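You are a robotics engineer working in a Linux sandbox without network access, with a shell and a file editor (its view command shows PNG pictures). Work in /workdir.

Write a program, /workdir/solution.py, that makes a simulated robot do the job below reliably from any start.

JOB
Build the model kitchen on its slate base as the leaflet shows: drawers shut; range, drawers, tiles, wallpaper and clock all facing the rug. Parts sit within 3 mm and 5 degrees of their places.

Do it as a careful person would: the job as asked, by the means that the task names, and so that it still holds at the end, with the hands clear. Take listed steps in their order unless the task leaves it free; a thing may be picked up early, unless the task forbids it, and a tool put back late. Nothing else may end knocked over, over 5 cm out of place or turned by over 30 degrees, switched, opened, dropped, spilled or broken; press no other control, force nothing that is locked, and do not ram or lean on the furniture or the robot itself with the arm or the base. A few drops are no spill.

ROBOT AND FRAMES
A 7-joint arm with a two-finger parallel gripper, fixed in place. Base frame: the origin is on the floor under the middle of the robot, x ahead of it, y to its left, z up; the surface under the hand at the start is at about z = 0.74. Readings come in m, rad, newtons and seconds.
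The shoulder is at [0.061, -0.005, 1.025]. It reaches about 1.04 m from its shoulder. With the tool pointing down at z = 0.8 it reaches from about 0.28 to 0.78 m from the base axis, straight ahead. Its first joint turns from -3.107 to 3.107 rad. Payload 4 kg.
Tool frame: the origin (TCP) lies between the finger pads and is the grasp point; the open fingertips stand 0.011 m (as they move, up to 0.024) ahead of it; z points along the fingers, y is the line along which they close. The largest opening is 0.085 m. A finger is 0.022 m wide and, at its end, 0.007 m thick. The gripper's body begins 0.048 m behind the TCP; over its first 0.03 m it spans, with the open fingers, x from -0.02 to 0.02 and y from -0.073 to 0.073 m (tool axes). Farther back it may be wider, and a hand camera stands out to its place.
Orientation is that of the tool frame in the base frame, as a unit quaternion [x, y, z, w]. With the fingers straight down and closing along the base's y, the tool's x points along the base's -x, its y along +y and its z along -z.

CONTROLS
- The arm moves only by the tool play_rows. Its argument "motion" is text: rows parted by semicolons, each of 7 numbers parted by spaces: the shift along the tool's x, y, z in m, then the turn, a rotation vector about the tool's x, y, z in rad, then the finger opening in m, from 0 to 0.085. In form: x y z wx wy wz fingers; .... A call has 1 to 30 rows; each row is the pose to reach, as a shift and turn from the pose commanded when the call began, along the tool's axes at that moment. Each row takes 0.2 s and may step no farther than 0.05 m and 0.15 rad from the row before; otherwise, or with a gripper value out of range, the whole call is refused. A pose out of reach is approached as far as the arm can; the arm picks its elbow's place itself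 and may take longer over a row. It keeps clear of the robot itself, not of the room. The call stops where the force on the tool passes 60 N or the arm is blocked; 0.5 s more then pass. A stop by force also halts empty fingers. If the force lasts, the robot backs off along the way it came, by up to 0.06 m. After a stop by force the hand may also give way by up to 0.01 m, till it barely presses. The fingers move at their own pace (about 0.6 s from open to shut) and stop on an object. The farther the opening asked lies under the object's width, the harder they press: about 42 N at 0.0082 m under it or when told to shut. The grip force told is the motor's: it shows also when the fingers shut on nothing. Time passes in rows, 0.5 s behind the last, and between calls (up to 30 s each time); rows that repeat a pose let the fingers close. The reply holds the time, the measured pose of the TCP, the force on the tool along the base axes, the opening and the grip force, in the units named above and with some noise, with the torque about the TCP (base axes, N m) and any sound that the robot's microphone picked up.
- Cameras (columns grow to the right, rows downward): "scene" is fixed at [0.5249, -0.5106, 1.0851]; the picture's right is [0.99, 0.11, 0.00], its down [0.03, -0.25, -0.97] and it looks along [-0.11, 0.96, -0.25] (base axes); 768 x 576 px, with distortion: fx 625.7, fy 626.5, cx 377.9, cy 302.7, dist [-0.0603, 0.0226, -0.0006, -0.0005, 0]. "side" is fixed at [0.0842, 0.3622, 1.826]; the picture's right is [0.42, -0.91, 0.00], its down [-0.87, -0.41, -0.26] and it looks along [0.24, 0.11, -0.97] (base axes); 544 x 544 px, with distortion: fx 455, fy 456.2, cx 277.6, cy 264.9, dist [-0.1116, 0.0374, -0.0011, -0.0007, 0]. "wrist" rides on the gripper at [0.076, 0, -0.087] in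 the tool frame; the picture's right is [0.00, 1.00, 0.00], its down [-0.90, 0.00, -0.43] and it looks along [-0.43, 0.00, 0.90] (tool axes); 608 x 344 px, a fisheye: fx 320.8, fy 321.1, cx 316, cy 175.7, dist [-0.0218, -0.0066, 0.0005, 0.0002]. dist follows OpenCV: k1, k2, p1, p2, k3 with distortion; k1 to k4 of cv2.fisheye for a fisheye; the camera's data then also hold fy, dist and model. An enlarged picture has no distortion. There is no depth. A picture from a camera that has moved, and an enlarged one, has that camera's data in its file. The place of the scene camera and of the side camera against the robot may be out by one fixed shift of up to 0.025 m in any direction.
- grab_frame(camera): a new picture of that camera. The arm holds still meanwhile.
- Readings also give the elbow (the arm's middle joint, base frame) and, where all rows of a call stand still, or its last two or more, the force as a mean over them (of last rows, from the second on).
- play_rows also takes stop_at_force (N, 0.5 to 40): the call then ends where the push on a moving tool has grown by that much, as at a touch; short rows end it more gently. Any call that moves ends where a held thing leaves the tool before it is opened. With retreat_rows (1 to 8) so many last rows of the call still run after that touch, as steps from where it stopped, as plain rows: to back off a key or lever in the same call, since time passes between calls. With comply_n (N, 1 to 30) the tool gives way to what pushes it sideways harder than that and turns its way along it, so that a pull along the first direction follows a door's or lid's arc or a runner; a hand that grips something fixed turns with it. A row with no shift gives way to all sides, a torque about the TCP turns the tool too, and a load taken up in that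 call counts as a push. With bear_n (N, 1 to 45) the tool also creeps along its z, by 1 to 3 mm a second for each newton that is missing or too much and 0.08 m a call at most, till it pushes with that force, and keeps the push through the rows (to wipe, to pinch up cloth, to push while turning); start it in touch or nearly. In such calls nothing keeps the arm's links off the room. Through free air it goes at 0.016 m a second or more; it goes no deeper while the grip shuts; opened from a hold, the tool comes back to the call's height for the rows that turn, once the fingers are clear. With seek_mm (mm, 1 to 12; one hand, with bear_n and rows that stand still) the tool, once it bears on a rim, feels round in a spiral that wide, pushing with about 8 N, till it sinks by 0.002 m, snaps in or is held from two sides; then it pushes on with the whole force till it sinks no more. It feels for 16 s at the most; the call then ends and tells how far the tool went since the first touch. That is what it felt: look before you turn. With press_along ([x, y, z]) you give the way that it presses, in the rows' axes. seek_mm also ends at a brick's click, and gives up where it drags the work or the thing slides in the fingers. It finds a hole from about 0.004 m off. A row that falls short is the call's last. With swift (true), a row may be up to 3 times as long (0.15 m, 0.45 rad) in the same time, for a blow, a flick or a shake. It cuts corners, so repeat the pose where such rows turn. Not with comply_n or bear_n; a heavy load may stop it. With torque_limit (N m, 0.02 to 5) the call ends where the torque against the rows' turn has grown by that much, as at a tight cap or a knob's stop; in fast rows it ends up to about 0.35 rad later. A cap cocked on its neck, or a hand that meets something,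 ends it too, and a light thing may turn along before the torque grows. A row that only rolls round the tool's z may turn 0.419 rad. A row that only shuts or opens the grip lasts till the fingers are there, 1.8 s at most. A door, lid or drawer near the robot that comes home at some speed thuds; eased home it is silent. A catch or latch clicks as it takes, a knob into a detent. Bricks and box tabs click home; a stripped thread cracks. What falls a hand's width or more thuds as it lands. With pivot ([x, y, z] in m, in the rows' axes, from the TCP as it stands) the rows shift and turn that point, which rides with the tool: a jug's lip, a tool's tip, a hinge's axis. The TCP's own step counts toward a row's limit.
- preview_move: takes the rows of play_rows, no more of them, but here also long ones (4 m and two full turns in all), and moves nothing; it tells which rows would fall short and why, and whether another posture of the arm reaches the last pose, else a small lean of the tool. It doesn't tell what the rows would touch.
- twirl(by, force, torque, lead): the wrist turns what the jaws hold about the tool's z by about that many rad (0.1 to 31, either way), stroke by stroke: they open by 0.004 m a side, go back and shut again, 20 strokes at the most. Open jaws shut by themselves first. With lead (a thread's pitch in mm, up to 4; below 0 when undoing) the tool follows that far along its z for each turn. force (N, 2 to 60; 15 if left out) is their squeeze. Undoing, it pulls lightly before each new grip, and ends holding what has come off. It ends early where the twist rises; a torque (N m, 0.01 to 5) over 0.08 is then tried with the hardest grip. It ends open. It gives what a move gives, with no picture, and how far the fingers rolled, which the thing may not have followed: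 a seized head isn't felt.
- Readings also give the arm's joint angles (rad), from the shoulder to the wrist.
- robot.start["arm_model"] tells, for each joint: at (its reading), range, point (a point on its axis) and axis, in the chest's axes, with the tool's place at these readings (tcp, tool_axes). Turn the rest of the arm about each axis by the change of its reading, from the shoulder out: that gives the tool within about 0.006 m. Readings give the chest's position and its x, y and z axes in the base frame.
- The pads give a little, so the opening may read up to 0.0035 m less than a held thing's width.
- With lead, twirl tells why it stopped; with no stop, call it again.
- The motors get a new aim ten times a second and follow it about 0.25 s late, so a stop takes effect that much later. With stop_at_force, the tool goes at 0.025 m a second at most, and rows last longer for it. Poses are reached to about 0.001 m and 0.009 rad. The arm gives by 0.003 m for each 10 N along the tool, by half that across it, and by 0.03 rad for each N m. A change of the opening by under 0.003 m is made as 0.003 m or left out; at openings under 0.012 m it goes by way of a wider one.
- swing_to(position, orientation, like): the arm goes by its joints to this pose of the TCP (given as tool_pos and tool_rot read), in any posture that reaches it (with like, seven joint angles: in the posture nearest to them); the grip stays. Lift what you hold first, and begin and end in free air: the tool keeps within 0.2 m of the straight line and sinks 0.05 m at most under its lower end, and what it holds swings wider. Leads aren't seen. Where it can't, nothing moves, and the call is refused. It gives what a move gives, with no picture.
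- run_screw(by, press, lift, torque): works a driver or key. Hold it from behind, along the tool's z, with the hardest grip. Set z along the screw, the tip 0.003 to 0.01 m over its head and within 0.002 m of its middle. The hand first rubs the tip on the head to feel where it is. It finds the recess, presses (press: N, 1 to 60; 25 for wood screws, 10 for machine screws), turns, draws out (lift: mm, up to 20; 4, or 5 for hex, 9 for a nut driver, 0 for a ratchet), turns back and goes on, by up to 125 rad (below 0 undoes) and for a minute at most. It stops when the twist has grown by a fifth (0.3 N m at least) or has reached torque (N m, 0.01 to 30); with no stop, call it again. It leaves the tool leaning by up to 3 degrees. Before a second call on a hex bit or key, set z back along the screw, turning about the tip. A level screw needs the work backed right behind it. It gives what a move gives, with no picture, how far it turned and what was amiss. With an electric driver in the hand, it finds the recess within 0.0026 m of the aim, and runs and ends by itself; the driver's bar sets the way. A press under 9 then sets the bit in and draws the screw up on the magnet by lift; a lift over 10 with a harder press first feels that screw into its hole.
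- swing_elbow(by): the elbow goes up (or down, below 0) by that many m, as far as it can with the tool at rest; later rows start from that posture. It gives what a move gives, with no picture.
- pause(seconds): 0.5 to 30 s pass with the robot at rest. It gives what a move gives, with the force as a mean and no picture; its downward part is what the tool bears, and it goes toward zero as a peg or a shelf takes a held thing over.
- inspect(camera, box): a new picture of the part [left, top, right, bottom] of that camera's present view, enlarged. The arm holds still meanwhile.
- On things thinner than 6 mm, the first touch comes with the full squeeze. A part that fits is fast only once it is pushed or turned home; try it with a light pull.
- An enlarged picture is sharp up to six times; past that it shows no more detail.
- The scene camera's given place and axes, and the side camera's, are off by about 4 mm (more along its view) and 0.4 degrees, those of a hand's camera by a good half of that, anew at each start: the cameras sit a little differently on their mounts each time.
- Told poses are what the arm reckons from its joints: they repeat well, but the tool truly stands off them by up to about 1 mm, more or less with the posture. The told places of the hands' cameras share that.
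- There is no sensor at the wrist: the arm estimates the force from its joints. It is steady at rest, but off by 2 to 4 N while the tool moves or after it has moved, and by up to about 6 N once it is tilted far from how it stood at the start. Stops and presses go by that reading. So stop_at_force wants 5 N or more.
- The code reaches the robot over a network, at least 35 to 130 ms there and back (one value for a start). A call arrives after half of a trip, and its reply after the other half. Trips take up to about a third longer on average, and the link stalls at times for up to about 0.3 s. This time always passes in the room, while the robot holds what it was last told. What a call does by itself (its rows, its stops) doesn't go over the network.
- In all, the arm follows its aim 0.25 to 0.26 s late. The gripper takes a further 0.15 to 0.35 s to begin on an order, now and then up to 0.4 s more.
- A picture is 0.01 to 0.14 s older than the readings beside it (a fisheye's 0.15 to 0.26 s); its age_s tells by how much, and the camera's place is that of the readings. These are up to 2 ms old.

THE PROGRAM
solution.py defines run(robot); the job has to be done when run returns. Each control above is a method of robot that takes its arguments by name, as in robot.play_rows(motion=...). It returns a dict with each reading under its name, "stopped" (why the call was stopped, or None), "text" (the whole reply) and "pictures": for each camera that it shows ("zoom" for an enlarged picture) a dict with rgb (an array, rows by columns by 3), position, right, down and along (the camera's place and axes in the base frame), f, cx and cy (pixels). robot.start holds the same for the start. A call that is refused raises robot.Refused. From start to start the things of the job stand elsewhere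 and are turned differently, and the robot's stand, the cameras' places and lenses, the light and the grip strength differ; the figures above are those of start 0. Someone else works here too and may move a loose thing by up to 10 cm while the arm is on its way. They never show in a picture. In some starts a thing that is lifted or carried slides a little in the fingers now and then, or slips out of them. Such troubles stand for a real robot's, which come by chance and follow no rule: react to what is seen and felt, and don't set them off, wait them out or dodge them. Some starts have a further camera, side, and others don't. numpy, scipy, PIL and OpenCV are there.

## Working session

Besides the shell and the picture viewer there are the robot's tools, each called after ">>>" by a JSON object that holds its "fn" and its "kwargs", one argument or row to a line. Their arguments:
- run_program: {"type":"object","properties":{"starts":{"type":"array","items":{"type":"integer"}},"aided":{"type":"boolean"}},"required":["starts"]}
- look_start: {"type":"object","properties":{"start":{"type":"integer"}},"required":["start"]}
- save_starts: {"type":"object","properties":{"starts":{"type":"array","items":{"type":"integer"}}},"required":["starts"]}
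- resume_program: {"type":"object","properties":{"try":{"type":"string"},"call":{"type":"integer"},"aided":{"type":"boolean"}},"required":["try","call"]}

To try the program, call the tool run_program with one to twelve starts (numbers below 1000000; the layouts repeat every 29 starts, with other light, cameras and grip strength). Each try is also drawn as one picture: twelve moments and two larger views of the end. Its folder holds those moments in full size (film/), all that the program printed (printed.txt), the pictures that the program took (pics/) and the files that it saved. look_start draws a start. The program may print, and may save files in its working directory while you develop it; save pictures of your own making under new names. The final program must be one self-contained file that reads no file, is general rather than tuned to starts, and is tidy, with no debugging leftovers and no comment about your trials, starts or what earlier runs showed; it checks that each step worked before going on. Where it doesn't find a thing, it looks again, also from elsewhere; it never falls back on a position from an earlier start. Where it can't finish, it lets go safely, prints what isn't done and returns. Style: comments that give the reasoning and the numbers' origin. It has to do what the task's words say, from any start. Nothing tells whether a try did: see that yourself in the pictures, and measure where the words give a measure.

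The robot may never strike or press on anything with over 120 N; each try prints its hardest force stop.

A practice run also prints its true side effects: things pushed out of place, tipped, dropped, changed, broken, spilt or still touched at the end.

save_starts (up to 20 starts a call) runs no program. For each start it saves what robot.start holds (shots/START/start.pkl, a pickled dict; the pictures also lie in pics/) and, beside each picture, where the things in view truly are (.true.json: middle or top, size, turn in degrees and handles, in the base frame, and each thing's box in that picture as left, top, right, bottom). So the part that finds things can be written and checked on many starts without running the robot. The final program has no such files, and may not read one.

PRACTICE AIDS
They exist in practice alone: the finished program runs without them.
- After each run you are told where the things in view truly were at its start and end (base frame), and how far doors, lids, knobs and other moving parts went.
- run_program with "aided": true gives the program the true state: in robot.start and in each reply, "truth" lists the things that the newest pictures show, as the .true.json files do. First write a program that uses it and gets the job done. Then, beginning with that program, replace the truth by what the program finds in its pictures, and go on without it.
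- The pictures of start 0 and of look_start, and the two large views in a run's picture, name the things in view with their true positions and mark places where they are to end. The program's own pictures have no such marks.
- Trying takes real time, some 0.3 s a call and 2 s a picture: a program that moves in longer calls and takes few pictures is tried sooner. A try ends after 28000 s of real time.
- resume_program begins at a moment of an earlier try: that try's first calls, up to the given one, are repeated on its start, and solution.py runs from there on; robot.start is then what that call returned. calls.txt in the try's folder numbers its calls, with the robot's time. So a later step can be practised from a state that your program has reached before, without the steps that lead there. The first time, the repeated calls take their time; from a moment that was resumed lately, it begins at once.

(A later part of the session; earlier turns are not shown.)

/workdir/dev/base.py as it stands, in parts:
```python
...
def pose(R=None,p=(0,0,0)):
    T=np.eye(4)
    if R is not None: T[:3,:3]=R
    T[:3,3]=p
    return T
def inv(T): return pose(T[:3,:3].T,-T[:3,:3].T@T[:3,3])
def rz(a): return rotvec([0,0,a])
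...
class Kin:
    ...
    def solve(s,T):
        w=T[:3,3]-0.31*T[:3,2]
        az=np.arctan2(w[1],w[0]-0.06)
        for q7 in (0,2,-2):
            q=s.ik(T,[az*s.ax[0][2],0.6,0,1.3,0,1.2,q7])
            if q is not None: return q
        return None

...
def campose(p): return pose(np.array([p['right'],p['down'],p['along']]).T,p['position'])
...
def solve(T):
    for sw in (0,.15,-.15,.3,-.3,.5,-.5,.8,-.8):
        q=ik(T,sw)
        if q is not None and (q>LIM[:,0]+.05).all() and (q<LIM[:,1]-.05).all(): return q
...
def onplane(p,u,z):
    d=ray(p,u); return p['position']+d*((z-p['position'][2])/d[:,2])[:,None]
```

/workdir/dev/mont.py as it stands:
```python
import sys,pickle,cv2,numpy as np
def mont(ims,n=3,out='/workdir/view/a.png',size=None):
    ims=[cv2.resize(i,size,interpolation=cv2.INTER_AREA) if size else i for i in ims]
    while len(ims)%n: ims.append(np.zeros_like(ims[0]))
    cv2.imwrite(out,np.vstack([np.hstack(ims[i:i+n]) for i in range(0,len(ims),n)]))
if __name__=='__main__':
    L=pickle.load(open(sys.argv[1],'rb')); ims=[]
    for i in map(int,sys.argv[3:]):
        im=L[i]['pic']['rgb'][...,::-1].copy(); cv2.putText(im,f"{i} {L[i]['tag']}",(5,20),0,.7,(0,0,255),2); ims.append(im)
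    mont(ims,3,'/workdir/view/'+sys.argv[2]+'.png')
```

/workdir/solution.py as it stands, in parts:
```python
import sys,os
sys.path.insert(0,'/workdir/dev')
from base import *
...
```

View /workdir/view/a.png

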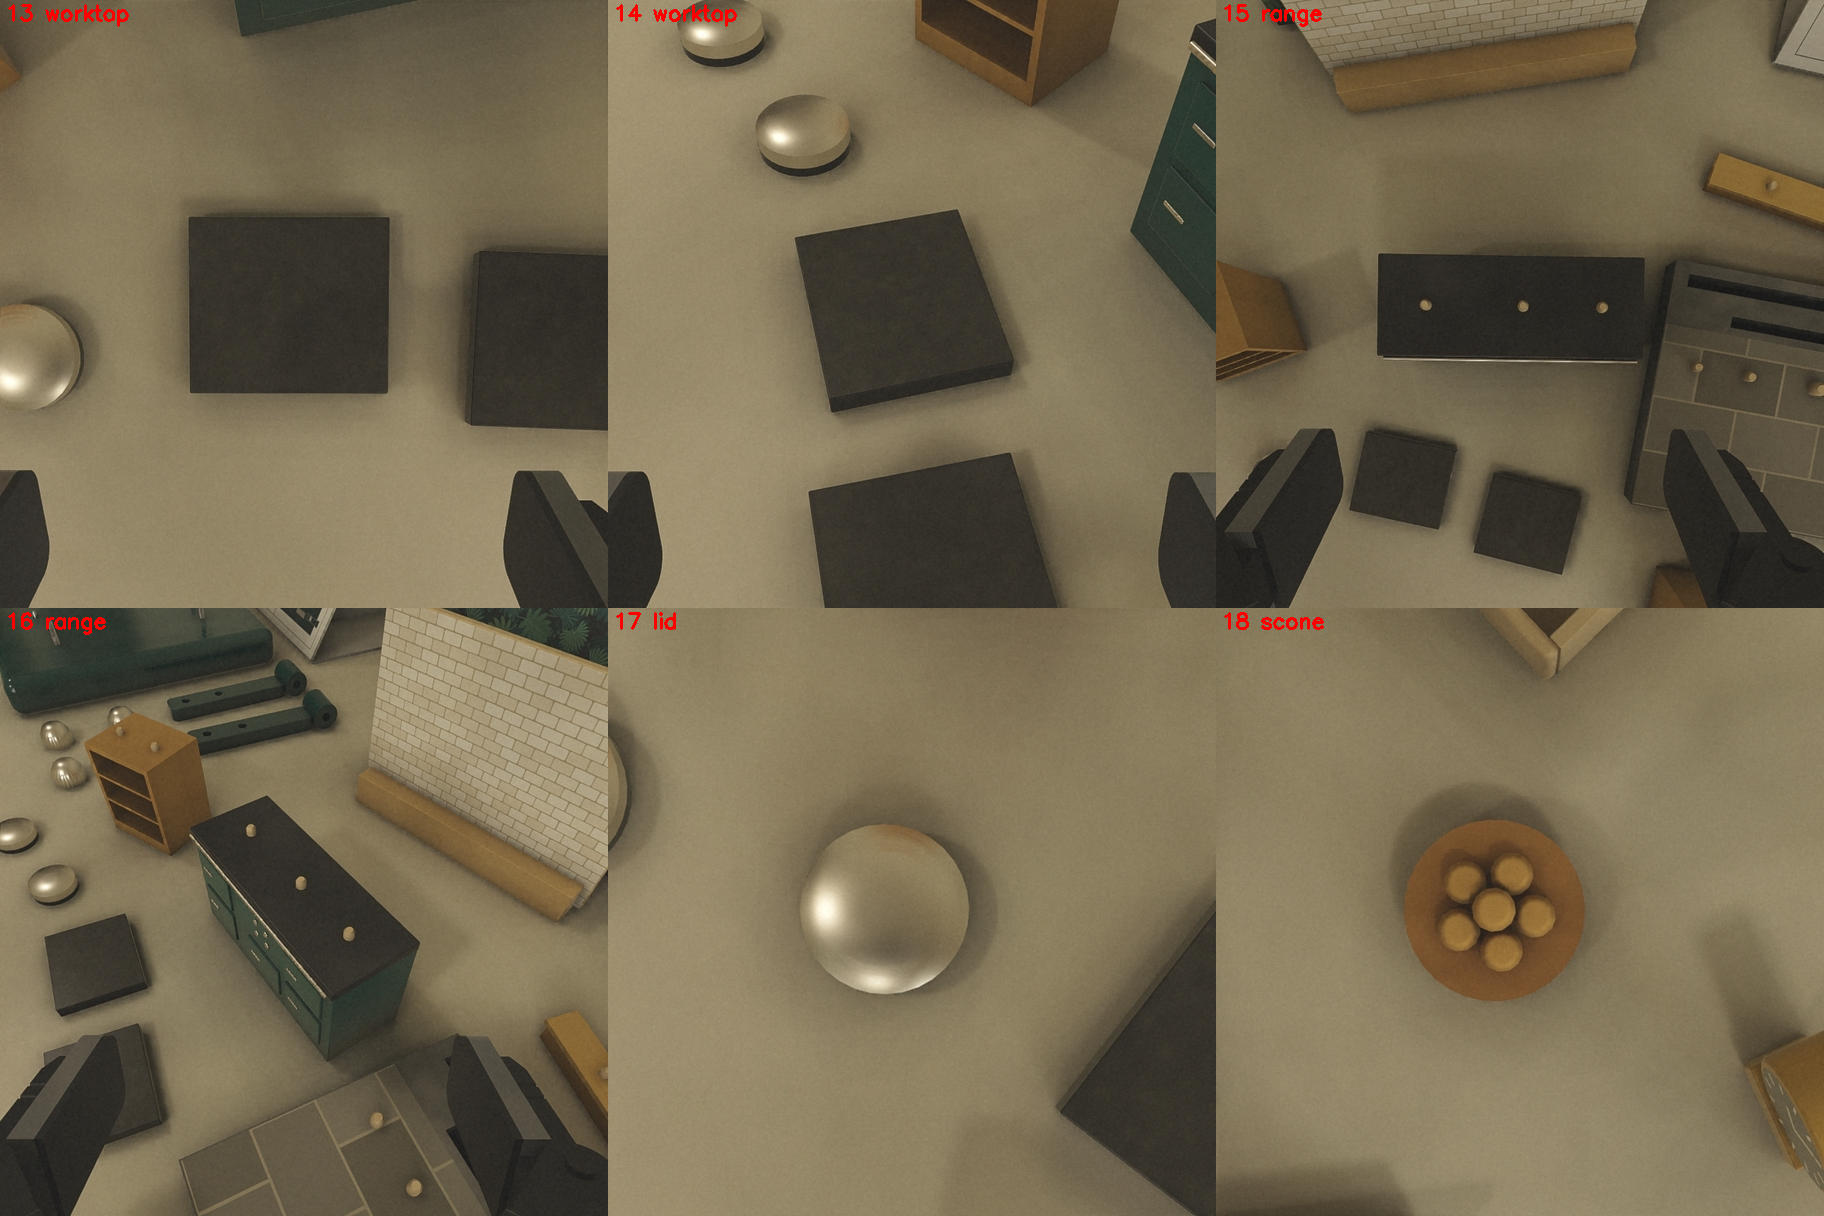

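View /workdir/view/b.png

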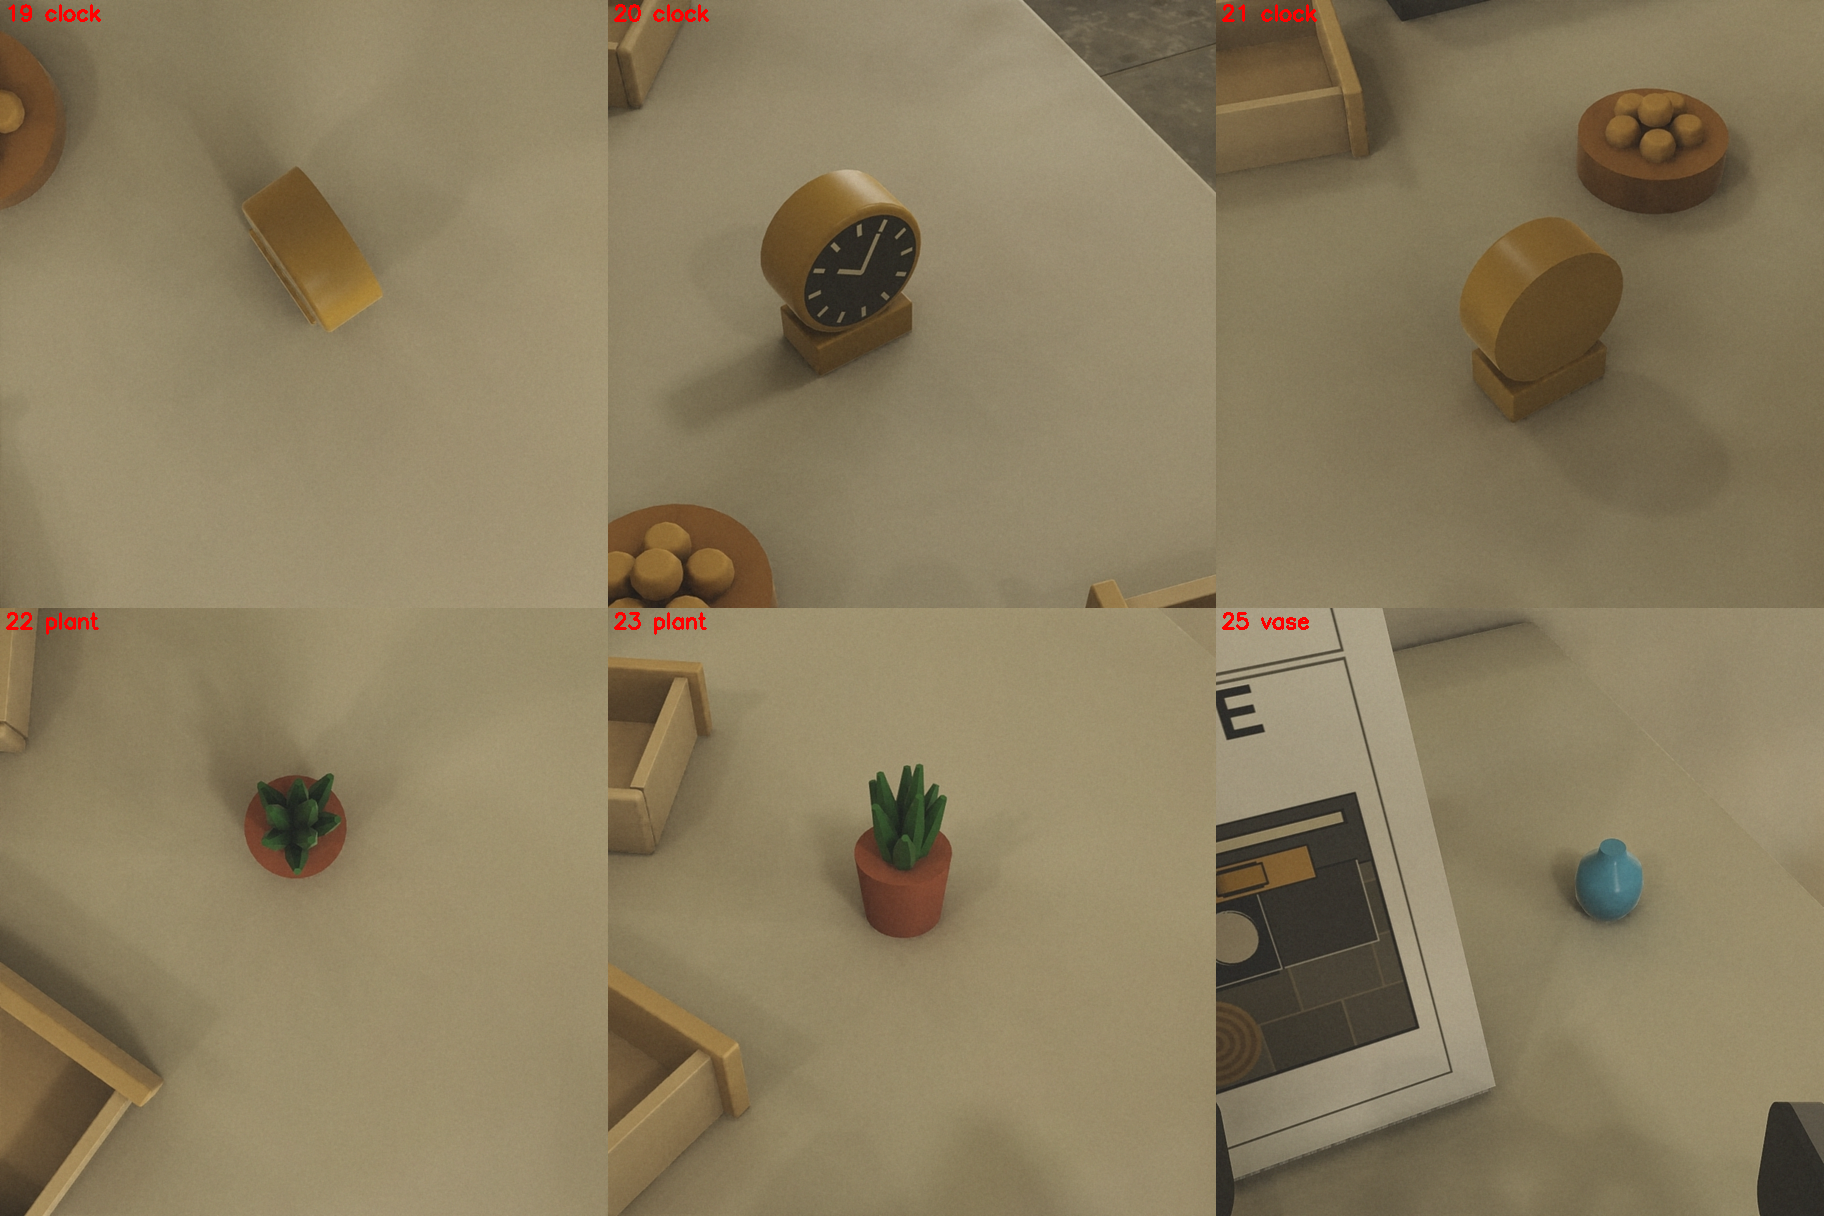

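View /workdir/view/c.png

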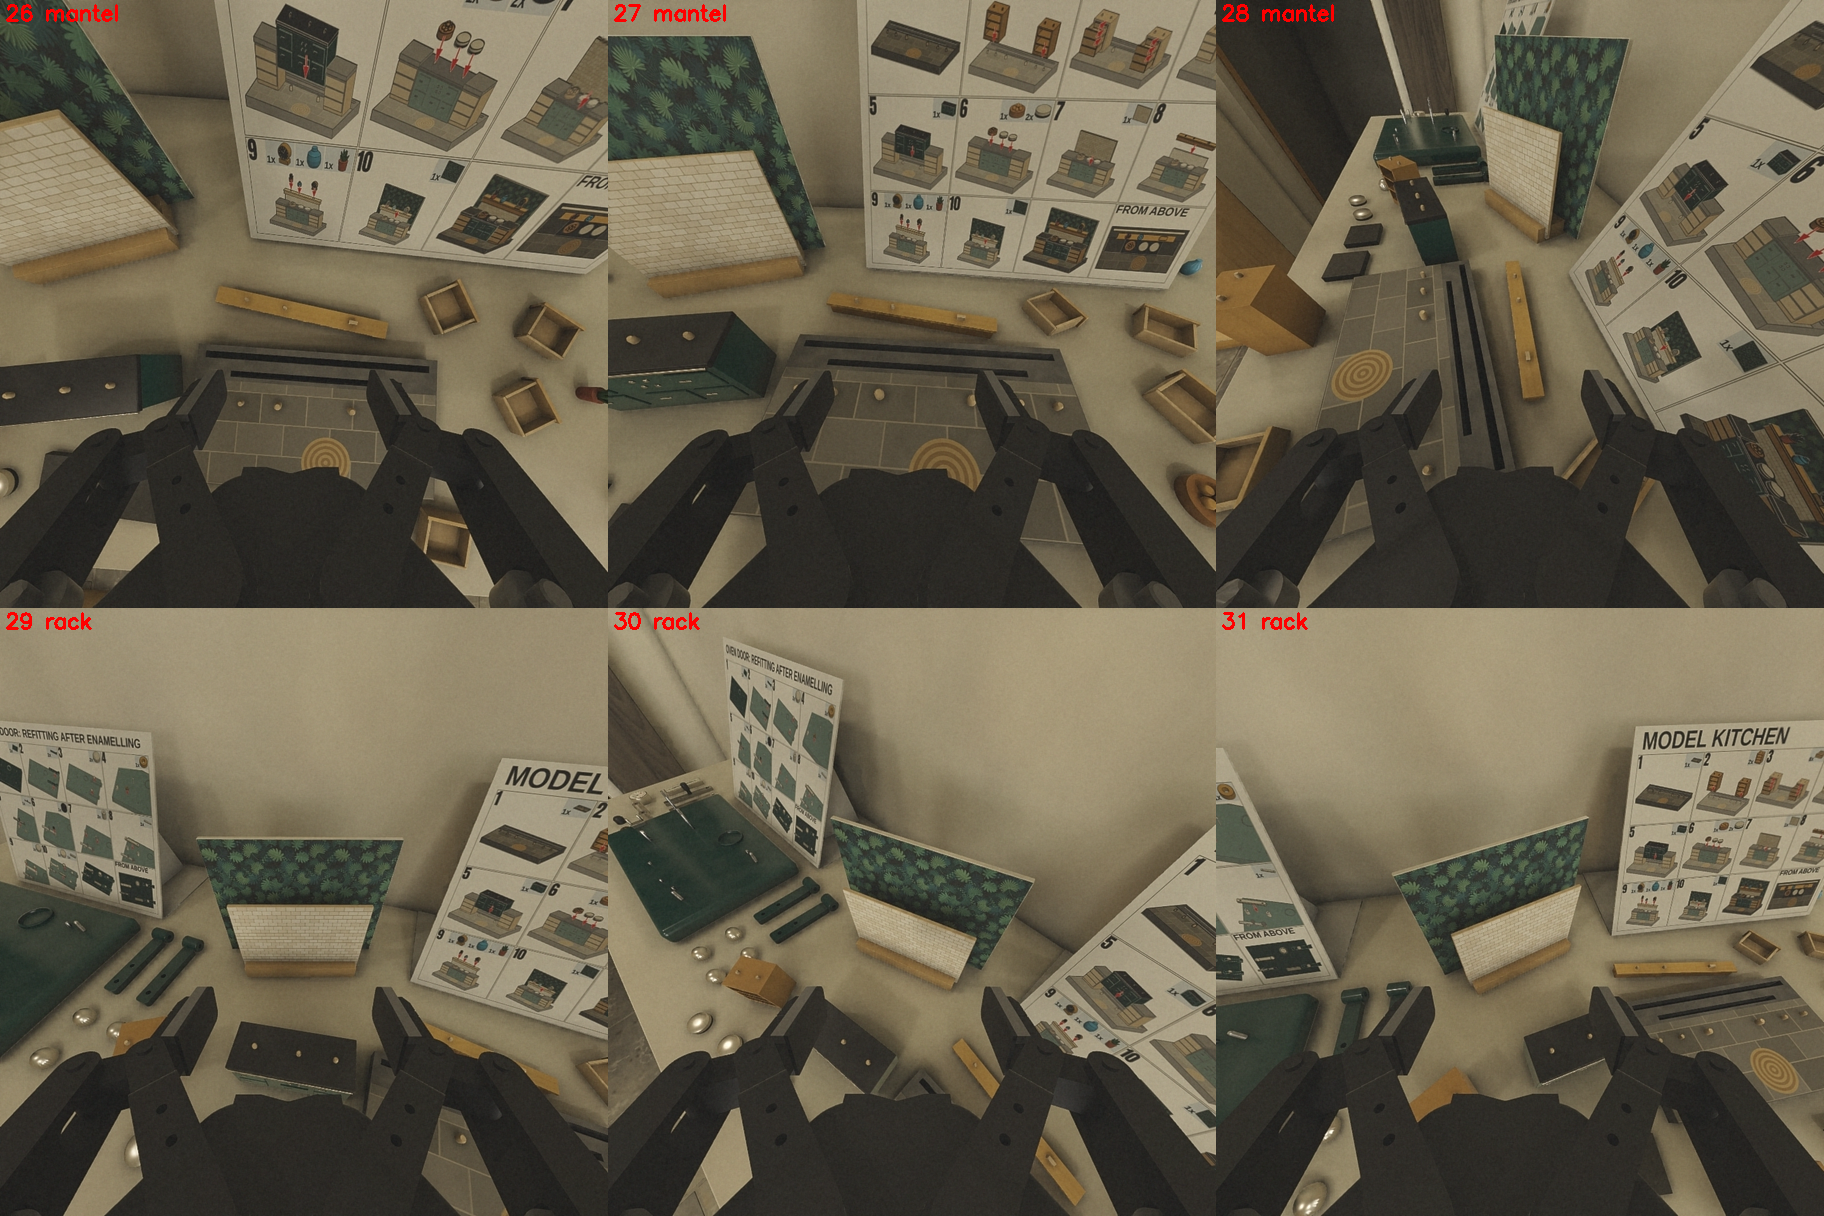

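```bash
cd /workdir
cat > dev/rect.py <<'E'
import sys; sys.path.insert(0,'/workdir/dev')
from base import *
def rect(p,T,half,res,M=np.eye(4),grid=0.01):
    """T: plane frame (x right, y up)"""
    n=(int(2*half[0]/res),int(2*half[1]/res))
    C=inv(campose(p)@M)@T; K=np.array([[p['f'],0,p['cx']],[0,p['f'],p['cy']],[0,0,1]])
    H=K@C[:3][:,[0,1,3]]@np.array([[res,0,-half[0]],[0,-res,half[1]],[0,0,1]])
    im=cv2.warpPerspective(p['rgb'][...,::-1],H,n,flags=cv2.INTER_CUBIC|cv2.WARP_INVERSE_MAP)
    im=(255*(im/255.)**0.75).astype(np.uint8).copy()
    if grid:
        for x in np.arange(-30,31)*grid:
            u=int(round((x+half[0])/res)); v=int(round((half[1]-x)/res))
            cv2.line(im,(u,0),(u,8),(0,0,255)); cv2.putText(im,'%.0f'%(x*1e3),(u-10,20),0,.35,(0,0,255))
            cv2.line(im,(0,v),(8,v),(0,0,255)); cv2.putText(im,'%.0f'%(x*1e3),(10,v+4),0,.35,(0,0,255))
            for y in np.arange(-30,31)*grid: cv2.circle(im,(u,int(round((half[1]-y)/res))),1,(0,0,255),-1)
    return im
E
python3 - <<'E'
import sys; sys.path.insert(0,'/workdir/dev')
from rect import *
import json
L=pickle.load(open('runs/005_start0/log.pkl','rb'))
p=L[4]['pic']
for z in (0.755,0.76):
    c=onplane(p,[[34,126],[582,168],[549,464],[25,427]],z); print(c,c.mean(0),np.linalg.norm(c-np.roll(c,1,0),axis=1), np.degrees(np.arctan2(*(c[1]-c[0])[1::-1])))
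T=pose(rz(np.arctan2(*(c[1]-c[0])[1::-1])),c.mean(0))
cv2.imwrite('view/a.png',rect(p,T,(0.145,0.085),0.0002))
print({tuple(t['foot_top_z']) for s in range(29) for t in json.load(open(f'shots/{s}/pics/000_side.true.json'))['things']})
E
```

```text
[[0.35030238 0.59201454 0.755     ]
 [0.54085884 0.40111124 0.755     ]
 [0.43597528 0.29578434 0.755     ]
 [0.24473594 0.48600314 0.755     ]] [0.39296811 0.44372832 0.755     ] [0.14960845 0.2697329  0.14864158 0.2697326 ] -45.05209417445068
[[0.35106556 0.58840496 0.76      ]
 [0.53738179 0.40174962 0.76      ]
 [0.43483208 0.29876644 0.76      ]
 [0.24784818 0.48475252 0.76      ]] [0.3927819  0.44341839 0.76      ] [0.14627938 0.26373083 0.14533402 0.26373054] -45.05209417445066
{(0.74, 0.817), (0.74, 0.813), (0.74, 0.748), (0.74, 0.758), (0.745, 0.941), (0.74, 0.751), (0.745, 0.876)}
```

View /workdir/view/a.png

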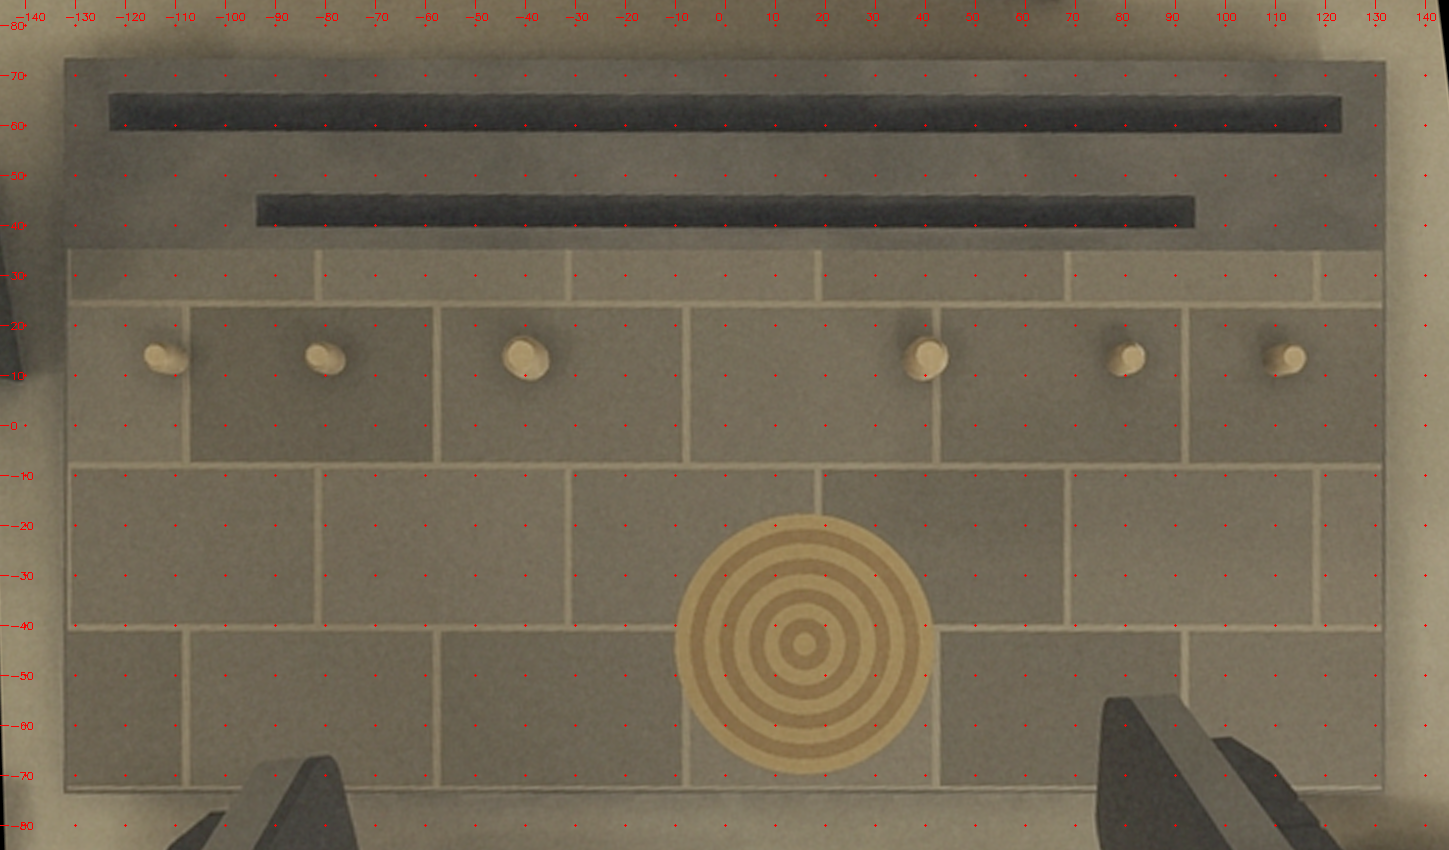

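```bash
cd /workdir; mkdir -p src; cat > src/a_geom.py <<'E'
import itertools

import cv2
import numpy as np
from scipy.spatial import ConvexHull, cKDTree
from scipy.spatial.transform import Rotation

MM = 0.001
DEG = np.pi / 180
EX, EY, EZ = np.eye(3)


# ---------------------------------------------------------------- poses (4 x 4 matrices)

def unit(v):
    return v / np.maximum(np.linalg.norm(v, axis=-1, keepdims=True), 1e-12)


def turn(w):
    return cv2.Rodrigues(np.asarray(w, float))[0]


def turn_of(R):
    return Rotation.from_matrix(R[:3, :3]).as_rotvec()


def pose(p=(0, 0, 0), R=None):
    T = np.eye(4)
    T[:3, 3] = p
    if R is not None:
        T[:3, :3] = R
    return T


def flat(x, y, z, yaw=0.0):
    return pose((x, y, z), turn(EZ * yaw))


def spin(w):
    return pose(R=turn(w))


def inv(T):
    return pose(-T[:3, 3] @ T[:3, :3], T[:3, :3].T)


def apply(T, X):
    return np.asarray(X) @ T[:3, :3].T + T[:3, 3]


def moved(T, d):
    return pose(T[:3, 3] + d, T[:3, :3])


def yaw_of(T):
    return np.arctan2(T[1, 0], T[0, 0])


def wrap(a):
    return (a + np.pi) % (2 * np.pi) - np.pi


def between(A, B, s):
    return pose(A[:3, 3] + s * (B[:3, 3] - A[:3, 3]), A[:3, :3] @ turn(s * turn_of(inv(A) @ B)))


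def apart(A, B):
    """Distance and angle between two poses."""
    return np.linalg.norm(A[:3, 3] - B[:3, 3]), np.linalg.norm(turn_of(inv(A) @ B))


# ---------------------------------------------------------------- shapes (given in mm)

def box(x0, x1, y0, y1, z0, z1):
    return np.array(list(itertools.product((x0, x1), (y0, y1), (z0, z1))), float)


def lathe(profile, x=0.0, y=0.0, sides=36):
    """Corners of a convex round body with the given (radius, height) profile."""
    a = np.arange(sides) * 2 * np.pi / sides
    return np.vstack([np.c_[x + r * np.cos(a), y + r * np.sin(a), np.full(sides, z)] for r, z in profile])


class Shape:
    """A rigid thing as a union of convex solids, with points spaced along all its edges.

    `paint` lists strokes (from, to, normal) of patterns on a face; each is brighter on its left.
    """

    def __init__(self, solids, paint=(), step=2.0):
        self.corners = np.vstack(solids) * MM
        self.planes, edges = [], []
        for corners in solids:
            hull = ConvexHull(corners * MM)
            self.planes.append(np.unique(hull.equations.round(7), axis=0))
            for i, (tri, others) in enumerate(zip(hull.simplices, hull.neighbors)):
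                for k, j in enumerate(others):
                    n1, n2 = hull.equations[i, :3], hull.equations[j, :3]
                    if i < j and n1 @ n2 < 0.9999:
                        edges.append((*np.delete(hull.points[tri], k, 0), n1, n2, np.zeros(3)))
        for a, b, n in paint:
            a, b, n = np.array(a) * MM, np.array(b) * MM, np.array(n, float)
            edges.append((a, b, n, n, unit(np.cross(n, b - a))))
        rows = []
        for a, b, n1, n2, bright in edges:
            count = int(np.ceil(np.linalg.norm(b - a) / (step * MM) - 0.01))
            for s in (np.arange(count) + 0.5) / count:
                rows.append([a + s * (b - a), (b - a) / count, n1, n2, bright])
        p, span, n1, n2, bright = np.array(rows).transpose(1, 0, 2)
        # An edge that lies flush against another solid of the same thing does not show.
        e = 0.05 * MM
        out1, out2 = unit(n1 - n2 * np.sum(n1 * n2, 1)[:, None]), unit(n2 - n1 * np.sum(n1 * n2, 1)[:, None])
        behind1, behind2 = self.holds(p + e * (out1 - n2)), self.holds(p + e * (out2 - n1))
        keep = bright.any(1) | ~(behind1 | behind2)
        self.p, self.span, self.n1, self.n2, self.bright = p[keep], span[keep], n1[keep], n2[keep], bright[keep]
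        self.crease = (np.sum(self.n1 * self.n2, 1) < np.cos(40 * DEG)) | self.bright.any(1)
        self.lo, self.hi = self.corners.min(0), self.corners.max(0)
        self.middle, self.radius = (self.lo + self.hi) / 2, np.linalg.norm(self.hi - self.lo) / 2

    def distance(self, X):
        """Lower bound of the distance from the points to the shape; negative inside."""
        return np.min([(X @ h[:, :3].T + h[:, 3]).max(1) for h in self.planes], 0)

    def holds(self, X):
        return self.distance(X) < 0

    def hides(self, X, eye, grow=-0.04 * MM):
        """Which of the points have this shape between them and the eye."""
        hidden = np.zeros(len(X), bool)
        sight = unit(X - eye)
        near = np.flatnonzero(np.linalg.norm(np.cross(sight, self.middle - eye), axis=1) < self.radius + abs(grow))
        for h in self.planes if len(near) else ():
            at_point = X[near] @ h[:, :3].T + h[:, 3] - grow
            rate = h[:, :3] @ eye + h[:, 3] - grow - at_point
            s = -at_point / np.where(np.abs(rate) < 1e-12, 1e-12, rate)
            enter = np.where(rate < 0, s, 0).max(1).clip(0)
            leave = np.where(rate >= 0, s, 1).min(1)
            hidden[near[enter < leave]] = True
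        return hidden
E
cat > src/c_view.py <<'E'


# ---------------------------------------------------------------- pictures and model fits

class View:
    """An enlarged (hence undistorted) picture of the wrist camera."""

    def __init__(self, picture, mount, tool, blockers):
        self.told = pose(picture["position"], np.array([picture[k] for k in ("right", "down", "along")]).T)
        self.told[:3, :3] = turn(turn_of(self.told))
        self.mount, self.tool, self.blockers = mount, tool, blockers
        self.f, self.centre = picture["f"], np.array([picture["cx"], picture["cy"]])
        self.rgb = picture["rgb"]
        self.size = np.array(self.rgb.shape[1::-1])
        # Logarithms make an edge's strength independent of the light; the two colour
        # differences count double as shadows hardly show in them.
        r, g, b = cv2.split(np.log(cv2.GaussianBlur(self.rgb.astype(np.float32), (0, 0), 0.7) + 12))
        self.tones = cv2.merge([(r + g + b) / 3, 1.5 * (r - g), 1.0 * (g - b)])

    @property
    def camera(self):
        return self.told @ self.mount

    @property
    def eye(self):
        return self.camera[:3, 3]

    def project(self, X):
        Y = apply(inv(self.camera), X)
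        return self.f * Y[..., :2] / np.maximum(Y[..., 2:], 1e-3) + self.centre

    def rays(self, u):
        u = np.atleast_2d(u)
        return np.c_[(u - self.centre) / self.f, np.ones(len(u))] @ self.camera[:3, :3].T

    def sample(self, image, u):
        u = u.astype(np.float32).reshape(len(u), -1, 2)
        return cv2.remap(image, u, None, cv2.INTER_LINEAR, borderMode=cv2.BORDER_REPLICATE)

    def shows(self, X, others=(), border=4):
        """Which points lie in the picture with none of the other things in front."""
        u = self.project(X)
        ok = ((u > border) & (u < self.size - border)).all(1)
        for shape, T in (*self.blockers, *others):
            back = inv(T)
            ok[ok] = ~shape.hides(apply(back, X[ok]), apply(back, self.eye), 0.3 * MM)
        return ok

    def outline(self, shape, T, others=()):
        """Indices of the shape's edge points that should show as edges."""
        eye = apply(inv(T), self.eye)
        sight = unit(eye - shape.p)
        a, b = np.sum(shape.n1 * sight, 1), np.sum(shape.n2 * sight, 1)
        i = np.flatnonzero(((a > 0) != (b > 0)) | (shape.crease & (a > 0.03) & (b > 0.03)))
        i = i[self.shows(apply(T, shape.p[i]), others)]
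        return i[~shape.hides(shape.p[i], eye)]

    def match(self, shape, T, reach, others=()):
        """Searches the picture within `reach` (m) across each model edge.

        Returns per edge point: its index, its place, the direction in which a shift of it shows,
        the offset (m) of the picture's edge along that, a weight, and its length in the picture (m).
        """
        i = self.outline(shape, T, others)
        if not len(i):
            return i, np.zeros((0, 3)), np.zeros((0, 3)), np.zeros(0), np.zeros(0), np.zeros(0)
        X, span = apply(T, shape.p[i]), shape.span[i] @ T[:3, :3].T
        normal = np.cross(span, unit(X - self.eye))
        length, normal = np.linalg.norm(normal, axis=1), unit(normal)
        u = self.project(X)
        along = self.project(X + span / 2) - self.project(X - span / 2)
        across = unit(along[:, ::-1] * [1, -1])
        scale = np.sum((self.project(X + MM * normal) - u) * across, 1) / MM
        across, scale = across * np.sign(scale)[:, None], np.maximum(np.abs(scale), 1)
        n = int(np.clip(reach * np.median(scale), 2, 60)) + 2
        steps = np.arange(-n - 0.5, n + 1)
        line = u[:, None] + steps[:, None] * across[:, None]
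        slope = np.diff(sum(self.sample(self.tones, line + s * along[:, None]) for s in (-0.4, -0.2, 0, 0.2, 0.4)) / 5, axis=1)
        strength = np.linalg.norm(slope, axis=2)
        side = np.sign(np.sum((shape.bright[i] @ T[:3, :3].T) * normal, 1))
        strength[side[:, None] * slope[..., 0] < 0] *= 0.1
        mid, offsets = strength[:, 1:-1], np.arange(-n + 1, n)
        peaks = (mid >= strength[:, :-2]) & (mid > strength[:, 2:])
        clarity = mid ** 2 / (mid ** 2 + EDGE_CONTRAST ** 2)
        k = np.argmax(peaks * clarity * mid ** 0.3 * np.exp(-(offsets / n) ** 2), 1)
        rows = np.arange(len(i))
        left, top, right = (strength[rows, k + d] for d in range(3))
        shift = offsets[k] + 0.5 * (left - right) / np.minimum(left - 2 * top + right, -1e-9)
        found = peaks[rows, k]
        return i, X, normal, np.where(found, shift, n) / scale, found * clarity[rows, k] ** 2, length


EDGE_CONTRAST = 0.015  # step in log tone per pixel at which an edge stands out from the grain


def tukey(residual, limit):
    return np.clip(1 - (residual / limit) ** 2, 0, 1) ** 2
E
cat > dev/meas.py <<'E'
import sys,pickle
exec(open('/workdir/src/a_geom.py').read()); exec(open('/workdir/src/c_view.py').read())
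sys.path.insert(0,'/workdir/dev')
from mont import mont
np.set_printoptions(precision=2,suppress=True,linewidth=160)
FING=Shape([box(-13,13,40,60,-40,13),box(-13,13,-60,-40,-40,13),box(-22,22,-75,75,-100,-25)])
def load(f,M):
    return [View(l['pic'],M,l['T'],[(FING,l['T'])]) for l in pickle.load(open(f,'rb'))]
def draw(v,items,crop=True,size=608,m=20):
    us=np.vstack([v.project(apply(T,s.corners)) for s,T in items])
    lo=us.min(0)-m; hi=us.max(0)+m
    if not crop: lo=np.zeros(2); hi=v.size*1.
    lo=np.maximum(lo,0); hi=np.minimum(hi,v.size)
    k=size/max(max(hi-lo),10)
    im=cv2.warpAffine(v.rgb[...,::-1],np.array([[k,0,-k*lo[0]],[0,k,-k*lo[1]]]),(size,size),flags=cv2.INTER_CUBIC)
    im=(255*(im/255.)**0.75).astype(np.uint8).copy()
    for s,T in items:
        i=v.outline(s,T)
        for u in (v.project(apply(T,s.p[i]))-lo)*k: cv2.circle(im,(int(u[0]*16),int(u[1]*16)),14,(0,0,255),-1,cv2.LINE_AA,4)
    return im
def fitall(items,M,reaches,free_mount=False,percam=0,verbose=True):
    """items: dicts with build(params)->Shape, par{}, free[], T, views, dof"""
    for reach in reaches:
        cols=0
        for it in items: it['c']=cols; cols+=len(it['dof'])+len(it['free'])
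        mc=cols; cols+=6*free_mount
        vs=list({id(v):v for it in items for v in it['views']}.values()); vc={id(v):cols+3*k for k,v in enumerate(vs)}
        if percam: cols+=3*len(vs)
        JJ=[];rr=[];ww=[]
        for it in items:
            s=it['shape']=it['build'](**it['par']); T=it['T']; tree=None; dP=[]
            for k in it['free']:
                s2=it['build'](**{**it['par'],k:it['par'][k]+0.01})
                j=cKDTree(np.c_[s2.p,unit(s2.span)**2*.001,(s2.n1+s2.n2)*.001]).query(np.c_[s.p,unit(s.span)**2*.001,(s.n1+s.n2)*.001])[1]
                d=(s2.p[j]-s.p)/0.01; e=unit(s.span); d-=e*np.sum(d*e,1)[:,None]; d[np.linalg.norm(d,axis=1)>0.005]=0; dP.append(d)
            for v in it['views']:
                i,X,n,r,w,l=v.match(s,T,reach*MM)
                J=np.zeros((len(i),cols)); c=it['c']
                J[:,c:c+len(it['dof'])]=np.c_[n,np.cross(X-T[:3,3],n)][:,it['dof']]
                for k,d in enumerate(dP): J[:,c+len(it['dof'])+k]=np.sum((d[i]@T[:3,:3].T)*n,1)
                if free_mount: J[:,mc:mc+6]=-np.c_[n@v.camera[:3,:3],np.cross(X-v.eye,n)@v.camera[:3,:3]]
                if percam: J[:,vc[id(v)]:vc[id(v)]+3]=-n
                JJ.append(J);rr.append(r);ww.append(w*l/MM/2)
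        J=np.vstack(JJ);r=np.concatenate(rr);w0=np.concatenate(ww); x=np.zeros(cols)
        pri=np.full(cols,1e-9); x0=np.zeros(cols)
        if percam:
            for v in vs: pri[vc[id(v)]:vc[id(v)]+3]=percam; x0[vc[id(v)]:vc[id(v)]+3]=-getattr(v,'off',np.zeros(3))
        for k in range(6):
            w=w0*tukey(r-J@x,reach*MM*(1.3-0.12*k)); x=np.linalg.solve(J.T@(J*w[:,None])+np.diag(pri),J.T@(w*r)+pri*x0)
        for it in items:
            c=it['c']; d=np.zeros(6); d[it['dof']]=x[c:c+len(it['dof'])]
            it['T']=pose(it['T'][:3,3]+d[:3],turn(d[3:])@it['T'][:3,:3])
            for k,nm in enumerate(it['free']): it['par'][nm]+=float(np.clip(x[c+len(it['dof'])+k],-reach,reach))
        if free_mount: M[:]=M@pose(x[mc:mc+3],turn(x[mc+3:mc+6]))
        if percam:
            for v in vs: d=x[vc[id(v)]:vc[id(v)]+3]; v.off=getattr(v,'off',np.zeros(3))+d; v.told[:3,3]+=d
    if verbose:
        print('rms',np.sqrt(np.sum(w*(r-J@x)**2)/w.sum())/MM,'inl',w.sum()/w0.sum(),'mount',M[:3,3]/MM,turn_of(M)/DEG)
        for it in items: it['shape']=it['build'](**it['par']); print(it['build'].__name__,it['T'][:3,3]/MM,round(yaw_of(it['T'])/DEG,2),{k:round(v,2) for k,v in it['par'].items() if k in it['free']})
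E
cat > dev/m1.py <<'E'
exec(open('/workdir/dev/meas.py').read())
M=np.eye(4); V=load('runs/005_start0/log.pkl',M)
def band(x0,x1,y0,y1,s=1):
    c=[(x0,y0,0),(x1,y0,0),(x1,y1,0),(x0,y1,0)][::s]
    return [(c[i],c[(i+1)%4],EZ) for i in range(4) if np.linalg.norm(np.subtract(c[i],c[(i+1)%4]))>3]
def ring(x,y,r,s,n=32):
    c=[(x+r*np.cos(a),y+r*np.sin(a),0) for a in s*np.arange(n+1)*2*np.pi/n]
    return [(c[i],c[i+1],EZ) for i in range(n)]
def base(w,d,h,s1,s1w,s1l,s2,s2w,s2l,y1,y2,y3,jw,rx,ry,rr,py,p1,p2,p3,ph,pr,pt,pr3,pt3):
    paint=band(-s1l/2,s1l/2,s1-s1w/2,s1+s1w/2,-1)+band(-s2l/2,s2l/2,s2-s2w/2,s2+s2w/2,-1)
    for y in (y1,y2): paint+=band(-130,130,y-jw/2,y+jw/2)
    paint+=band(-130,-15,y3-jw/2,y3+jw/2)+band(48,130,y3-jw/2,y3+jw/2)
    for k in range(1,7): paint+=ring(rx,ry,rr*(0.09+k*0.13),1 if k%2==0 else -1)
    pegs=[lathe([(r,0),(r,ph-3),(t,ph)],s*x,py,12) for x,r,t in ((p1,pr3,pt3),(p2,pr,pt),(p3,pr,pt)) for s in (1,-1)]
    return Shape([box(-w/2,w/2,-d/2,d/2,-h,0)]+pegs,paint,4)
k=270/264
B=dict(build=base,par=dict(w=270,d=149.5,h=16,s1=62.5*k,s1w=7.5,s1l=252,s2=43*k,s2w=6.6,s2l=192,y1=24.2*k,y2=-8*k,y3=-40.5*k,jw=1.4,rx=16*k,ry=-43.7*k,rr=26.5,py=13.5*k,p1=40,p2=81,p3=113,ph=6,pr=3.2,pt=2.3,pr3=4.2,pt3=3),free=[],T=flat(.393,.4437,.755,-45.05*DEG),views=[V[4]],dof=[0,1,5])
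if __name__=='__main__':
    fitall([B],M,[2,1,1])
    B['views']=[V[i] for i in (0,1,2,3,4,5,6,7,15,16,26,27,28)]; B['dof']=[0,1,2,5]
    fitall([B],M,[5,4,3,2,2,1.5,1],True)
    B['free']='w d s1 s1w s1l s2 s2w s2l y1 y2 y3 jw rx ry rr py p1 p2 p3'.split()
    fitall([B],M,[1.5,1,1,1,.7,.7],True,percam=3)
    for v in B['views']: print(v.off/MM)
    mont([draw(V[i],[(B['shape'],B['T'])]) for i in (1,3,7,16,27,28)])
E
python3 dev/m1.py
```

```text
rms 0.10979142606224816 inl 0.845059809262953 mount [0. 0. 0.] [0. 0. 0.]
base [393.03 443.62 755.  ] -45.12 {}
rms 0.1642857091421966 inl 0.5447051989247432 mount [ 2.27  0.17 -6.39] [-0.02  0.26 -0.12]
base [395.83 441.34 761.63] -44.97 {}
rms 0.09465112117853501 inl 0.645073446923981 mount [ 1.53  0.33 -5.55] [-0.03  0.24 -0.22]
base [395.34 441.99 761.72] -44.86 {'w': 269.65, 'd': 148.96, 's1': 63.53, 's1w': 7.38, 's1l': 251.36, 's2': 43.54, 's2w': 6.34, 's2l': 191.26, 'y1': 24.52, 'y2': -8.5, 'y3': -41.53, 'jw': 1.54, 'rx': 15.85, 'ry': -44.75, 'rr': 23.6, 'py': 13.18, 'p1': 38.97, 'p2': 80.15, 'p3': 113.04}
[ 0.38 -0.03 -0.51]
[-0.35 -0.36 -1.57]
[-0.88 -0.54  0.16]
[-0.21  0.22  0.67]
[0.26 0.   0.71]
[0.25 0.33 0.78]
[0.16 0.08 0.06]
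[ 0.02 -0.15 -0.1 ]
[ 0.01 -0.05  0.44]
[-0.22  0.22  0.1 ]
[ 0.07 -0.01  0.13]
[ 0.06  0.25 -0.37]
[ 0.44  0.03 -0.49]
```

```bash
cd /workdir; python3 - <<'E'
s=open('dev/m1.py').read()
s=s[:s.index("if __name__")]+'''if __name__=='__main__':
  for z in (0.755,0.76,0.765):
    M[:]=np.eye(4)
    k=1-(z-0.755)/0.2245
    p0=dict(w=269.65,d=148.96,h=18,s1=63.53,s1w=7.38,s1l=251.36,s2=43.54,s2w=6.34,s2l=191.26,y1=24.52,y2=-8.5,y3=-41.53,jw=1.54,rx=15.85,ry=-44.75,rr=23.6,py=13.18,p1=39,p2=80.15,p3=113,ph=6,pr=3.2,pt=2.3,pr3=4.2,pt3=3)
    B['par']={a:b*k for a,b in p0.items()}; B['T']=flat(.393,.4437,z,-45.05*DEG); B['free']=[];B['views']=[V[4]];B['dof']=[0,1,5]
    fitall([B],M,[2,1,1],verbose=False)
    B['views']=[V[i] for i in (0,1,2,3,4,5,6,7,15,16,26,27,28)]; B['dof']=[0,1,2,5]
    fitall([B],M,[5,4,3,2,2,1.5,1,1,1],True)
    B['free']='w d s1 s1w s1l s2 s2w s2l y1 y2 y3 jw rx ry rr py p1 p2 p3'.split()
    fitall([B],M,[1.5,1,1,1,1,1,1,1,1],True)
  mont([draw(V[i],[(B['shape'],B['T'])]) for i in (1,3,7,16,27,28)])
'''
open('dev/m1.py','w').write(s)
E
python3 dev/m1.py
```

```text
rms 0.15336103973356208 inl 0.6487196934049968 mount [ 1.84 -1.48 -6.69] [-0.14  0.2  -0.15]
base [396.25 442.8  762.23] -44.93 {}
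rms 0.14329540798444626 inl 0.6593324441575477 mount [ 2.24 -1.52 -6.74] [-0.14  0.15 -0.16]
base [396.31 442.92 762.4 ] -44.94 {'w': 269.67, 'd': 148.66, 's1': 63.4, 's1w': 7.4, 's1l': 251.25, 's2': 43.38, 's2w': 6.35, 's2l': 191.28, 'y1': 24.4, 'y2': -8.52, 'y3': -41.48, 'jw': 1.58, 'rx': 16.14, 'ry': -44.7, 'rr': 23.59, 'py': 13.19, 'p1': 38.79, 'p2': 80.52, 'p3': 112.8}
rms 0.157462492382195 inl 0.5744784259068242 mount [ 3.49 -1.03 -5.01] [-0.47  0.21 -0.13]
base [396.23 439.99 764.91] -44.94 {}
rms 0.14860745103900608 inl 0.757202937120156 mount [ 3.85  1.86 -5.93] [-0.14  0.28 -0.1 ]
base [395.82 438.79 761.72] -44.98 {'w': 269.38, 'd': 148.78, 's1': 63.46, 's1w': 7.33, 's1l': 251.11, 's2': 43.49, 's2w': 6.27, 's2l': 190.94, 'y1': 24.44, 'y2': -8.53, 'y3': -41.56, 'jw': 1.62, 'rx': 15.97, 'ry': -44.75, 'rr': 23.6, 'py': 13.1, 'p1': 38.43, 'p2': 80.64, 'p3': 112.97}
rms 0.15282706947964222 inl 0.5540541503894915 mount [ 2.6  -3.93 -4.07] [-0.77  0.17 -0.26]
base [396.19 441.83 768.6 ] -44.83 {}
rms 0.13788675791823787 inl 0.5847750117490955 mount [ 2.82 -4.22 -4.17] [-0.81  0.12 -0.28]
base [395.93 442.12 768.72] -44.82 {'w': 259.43, 'd': 142.42, 's1': 60.78, 's1w': 7.06, 's1l': 242.45, 's2': 41.63, 's2w': 6.06, 's2l': 184.09, 'y1': 23.67, 'y2': -7.84, 'y3': -39.55, 'jw': 1.5, 'rx': 15.5, 'ry': -42.91, 'rr': 22.7, 'py': 12.62, 'p1': 36.32, 'p2': 77.76, 'p3': 108.31}
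```

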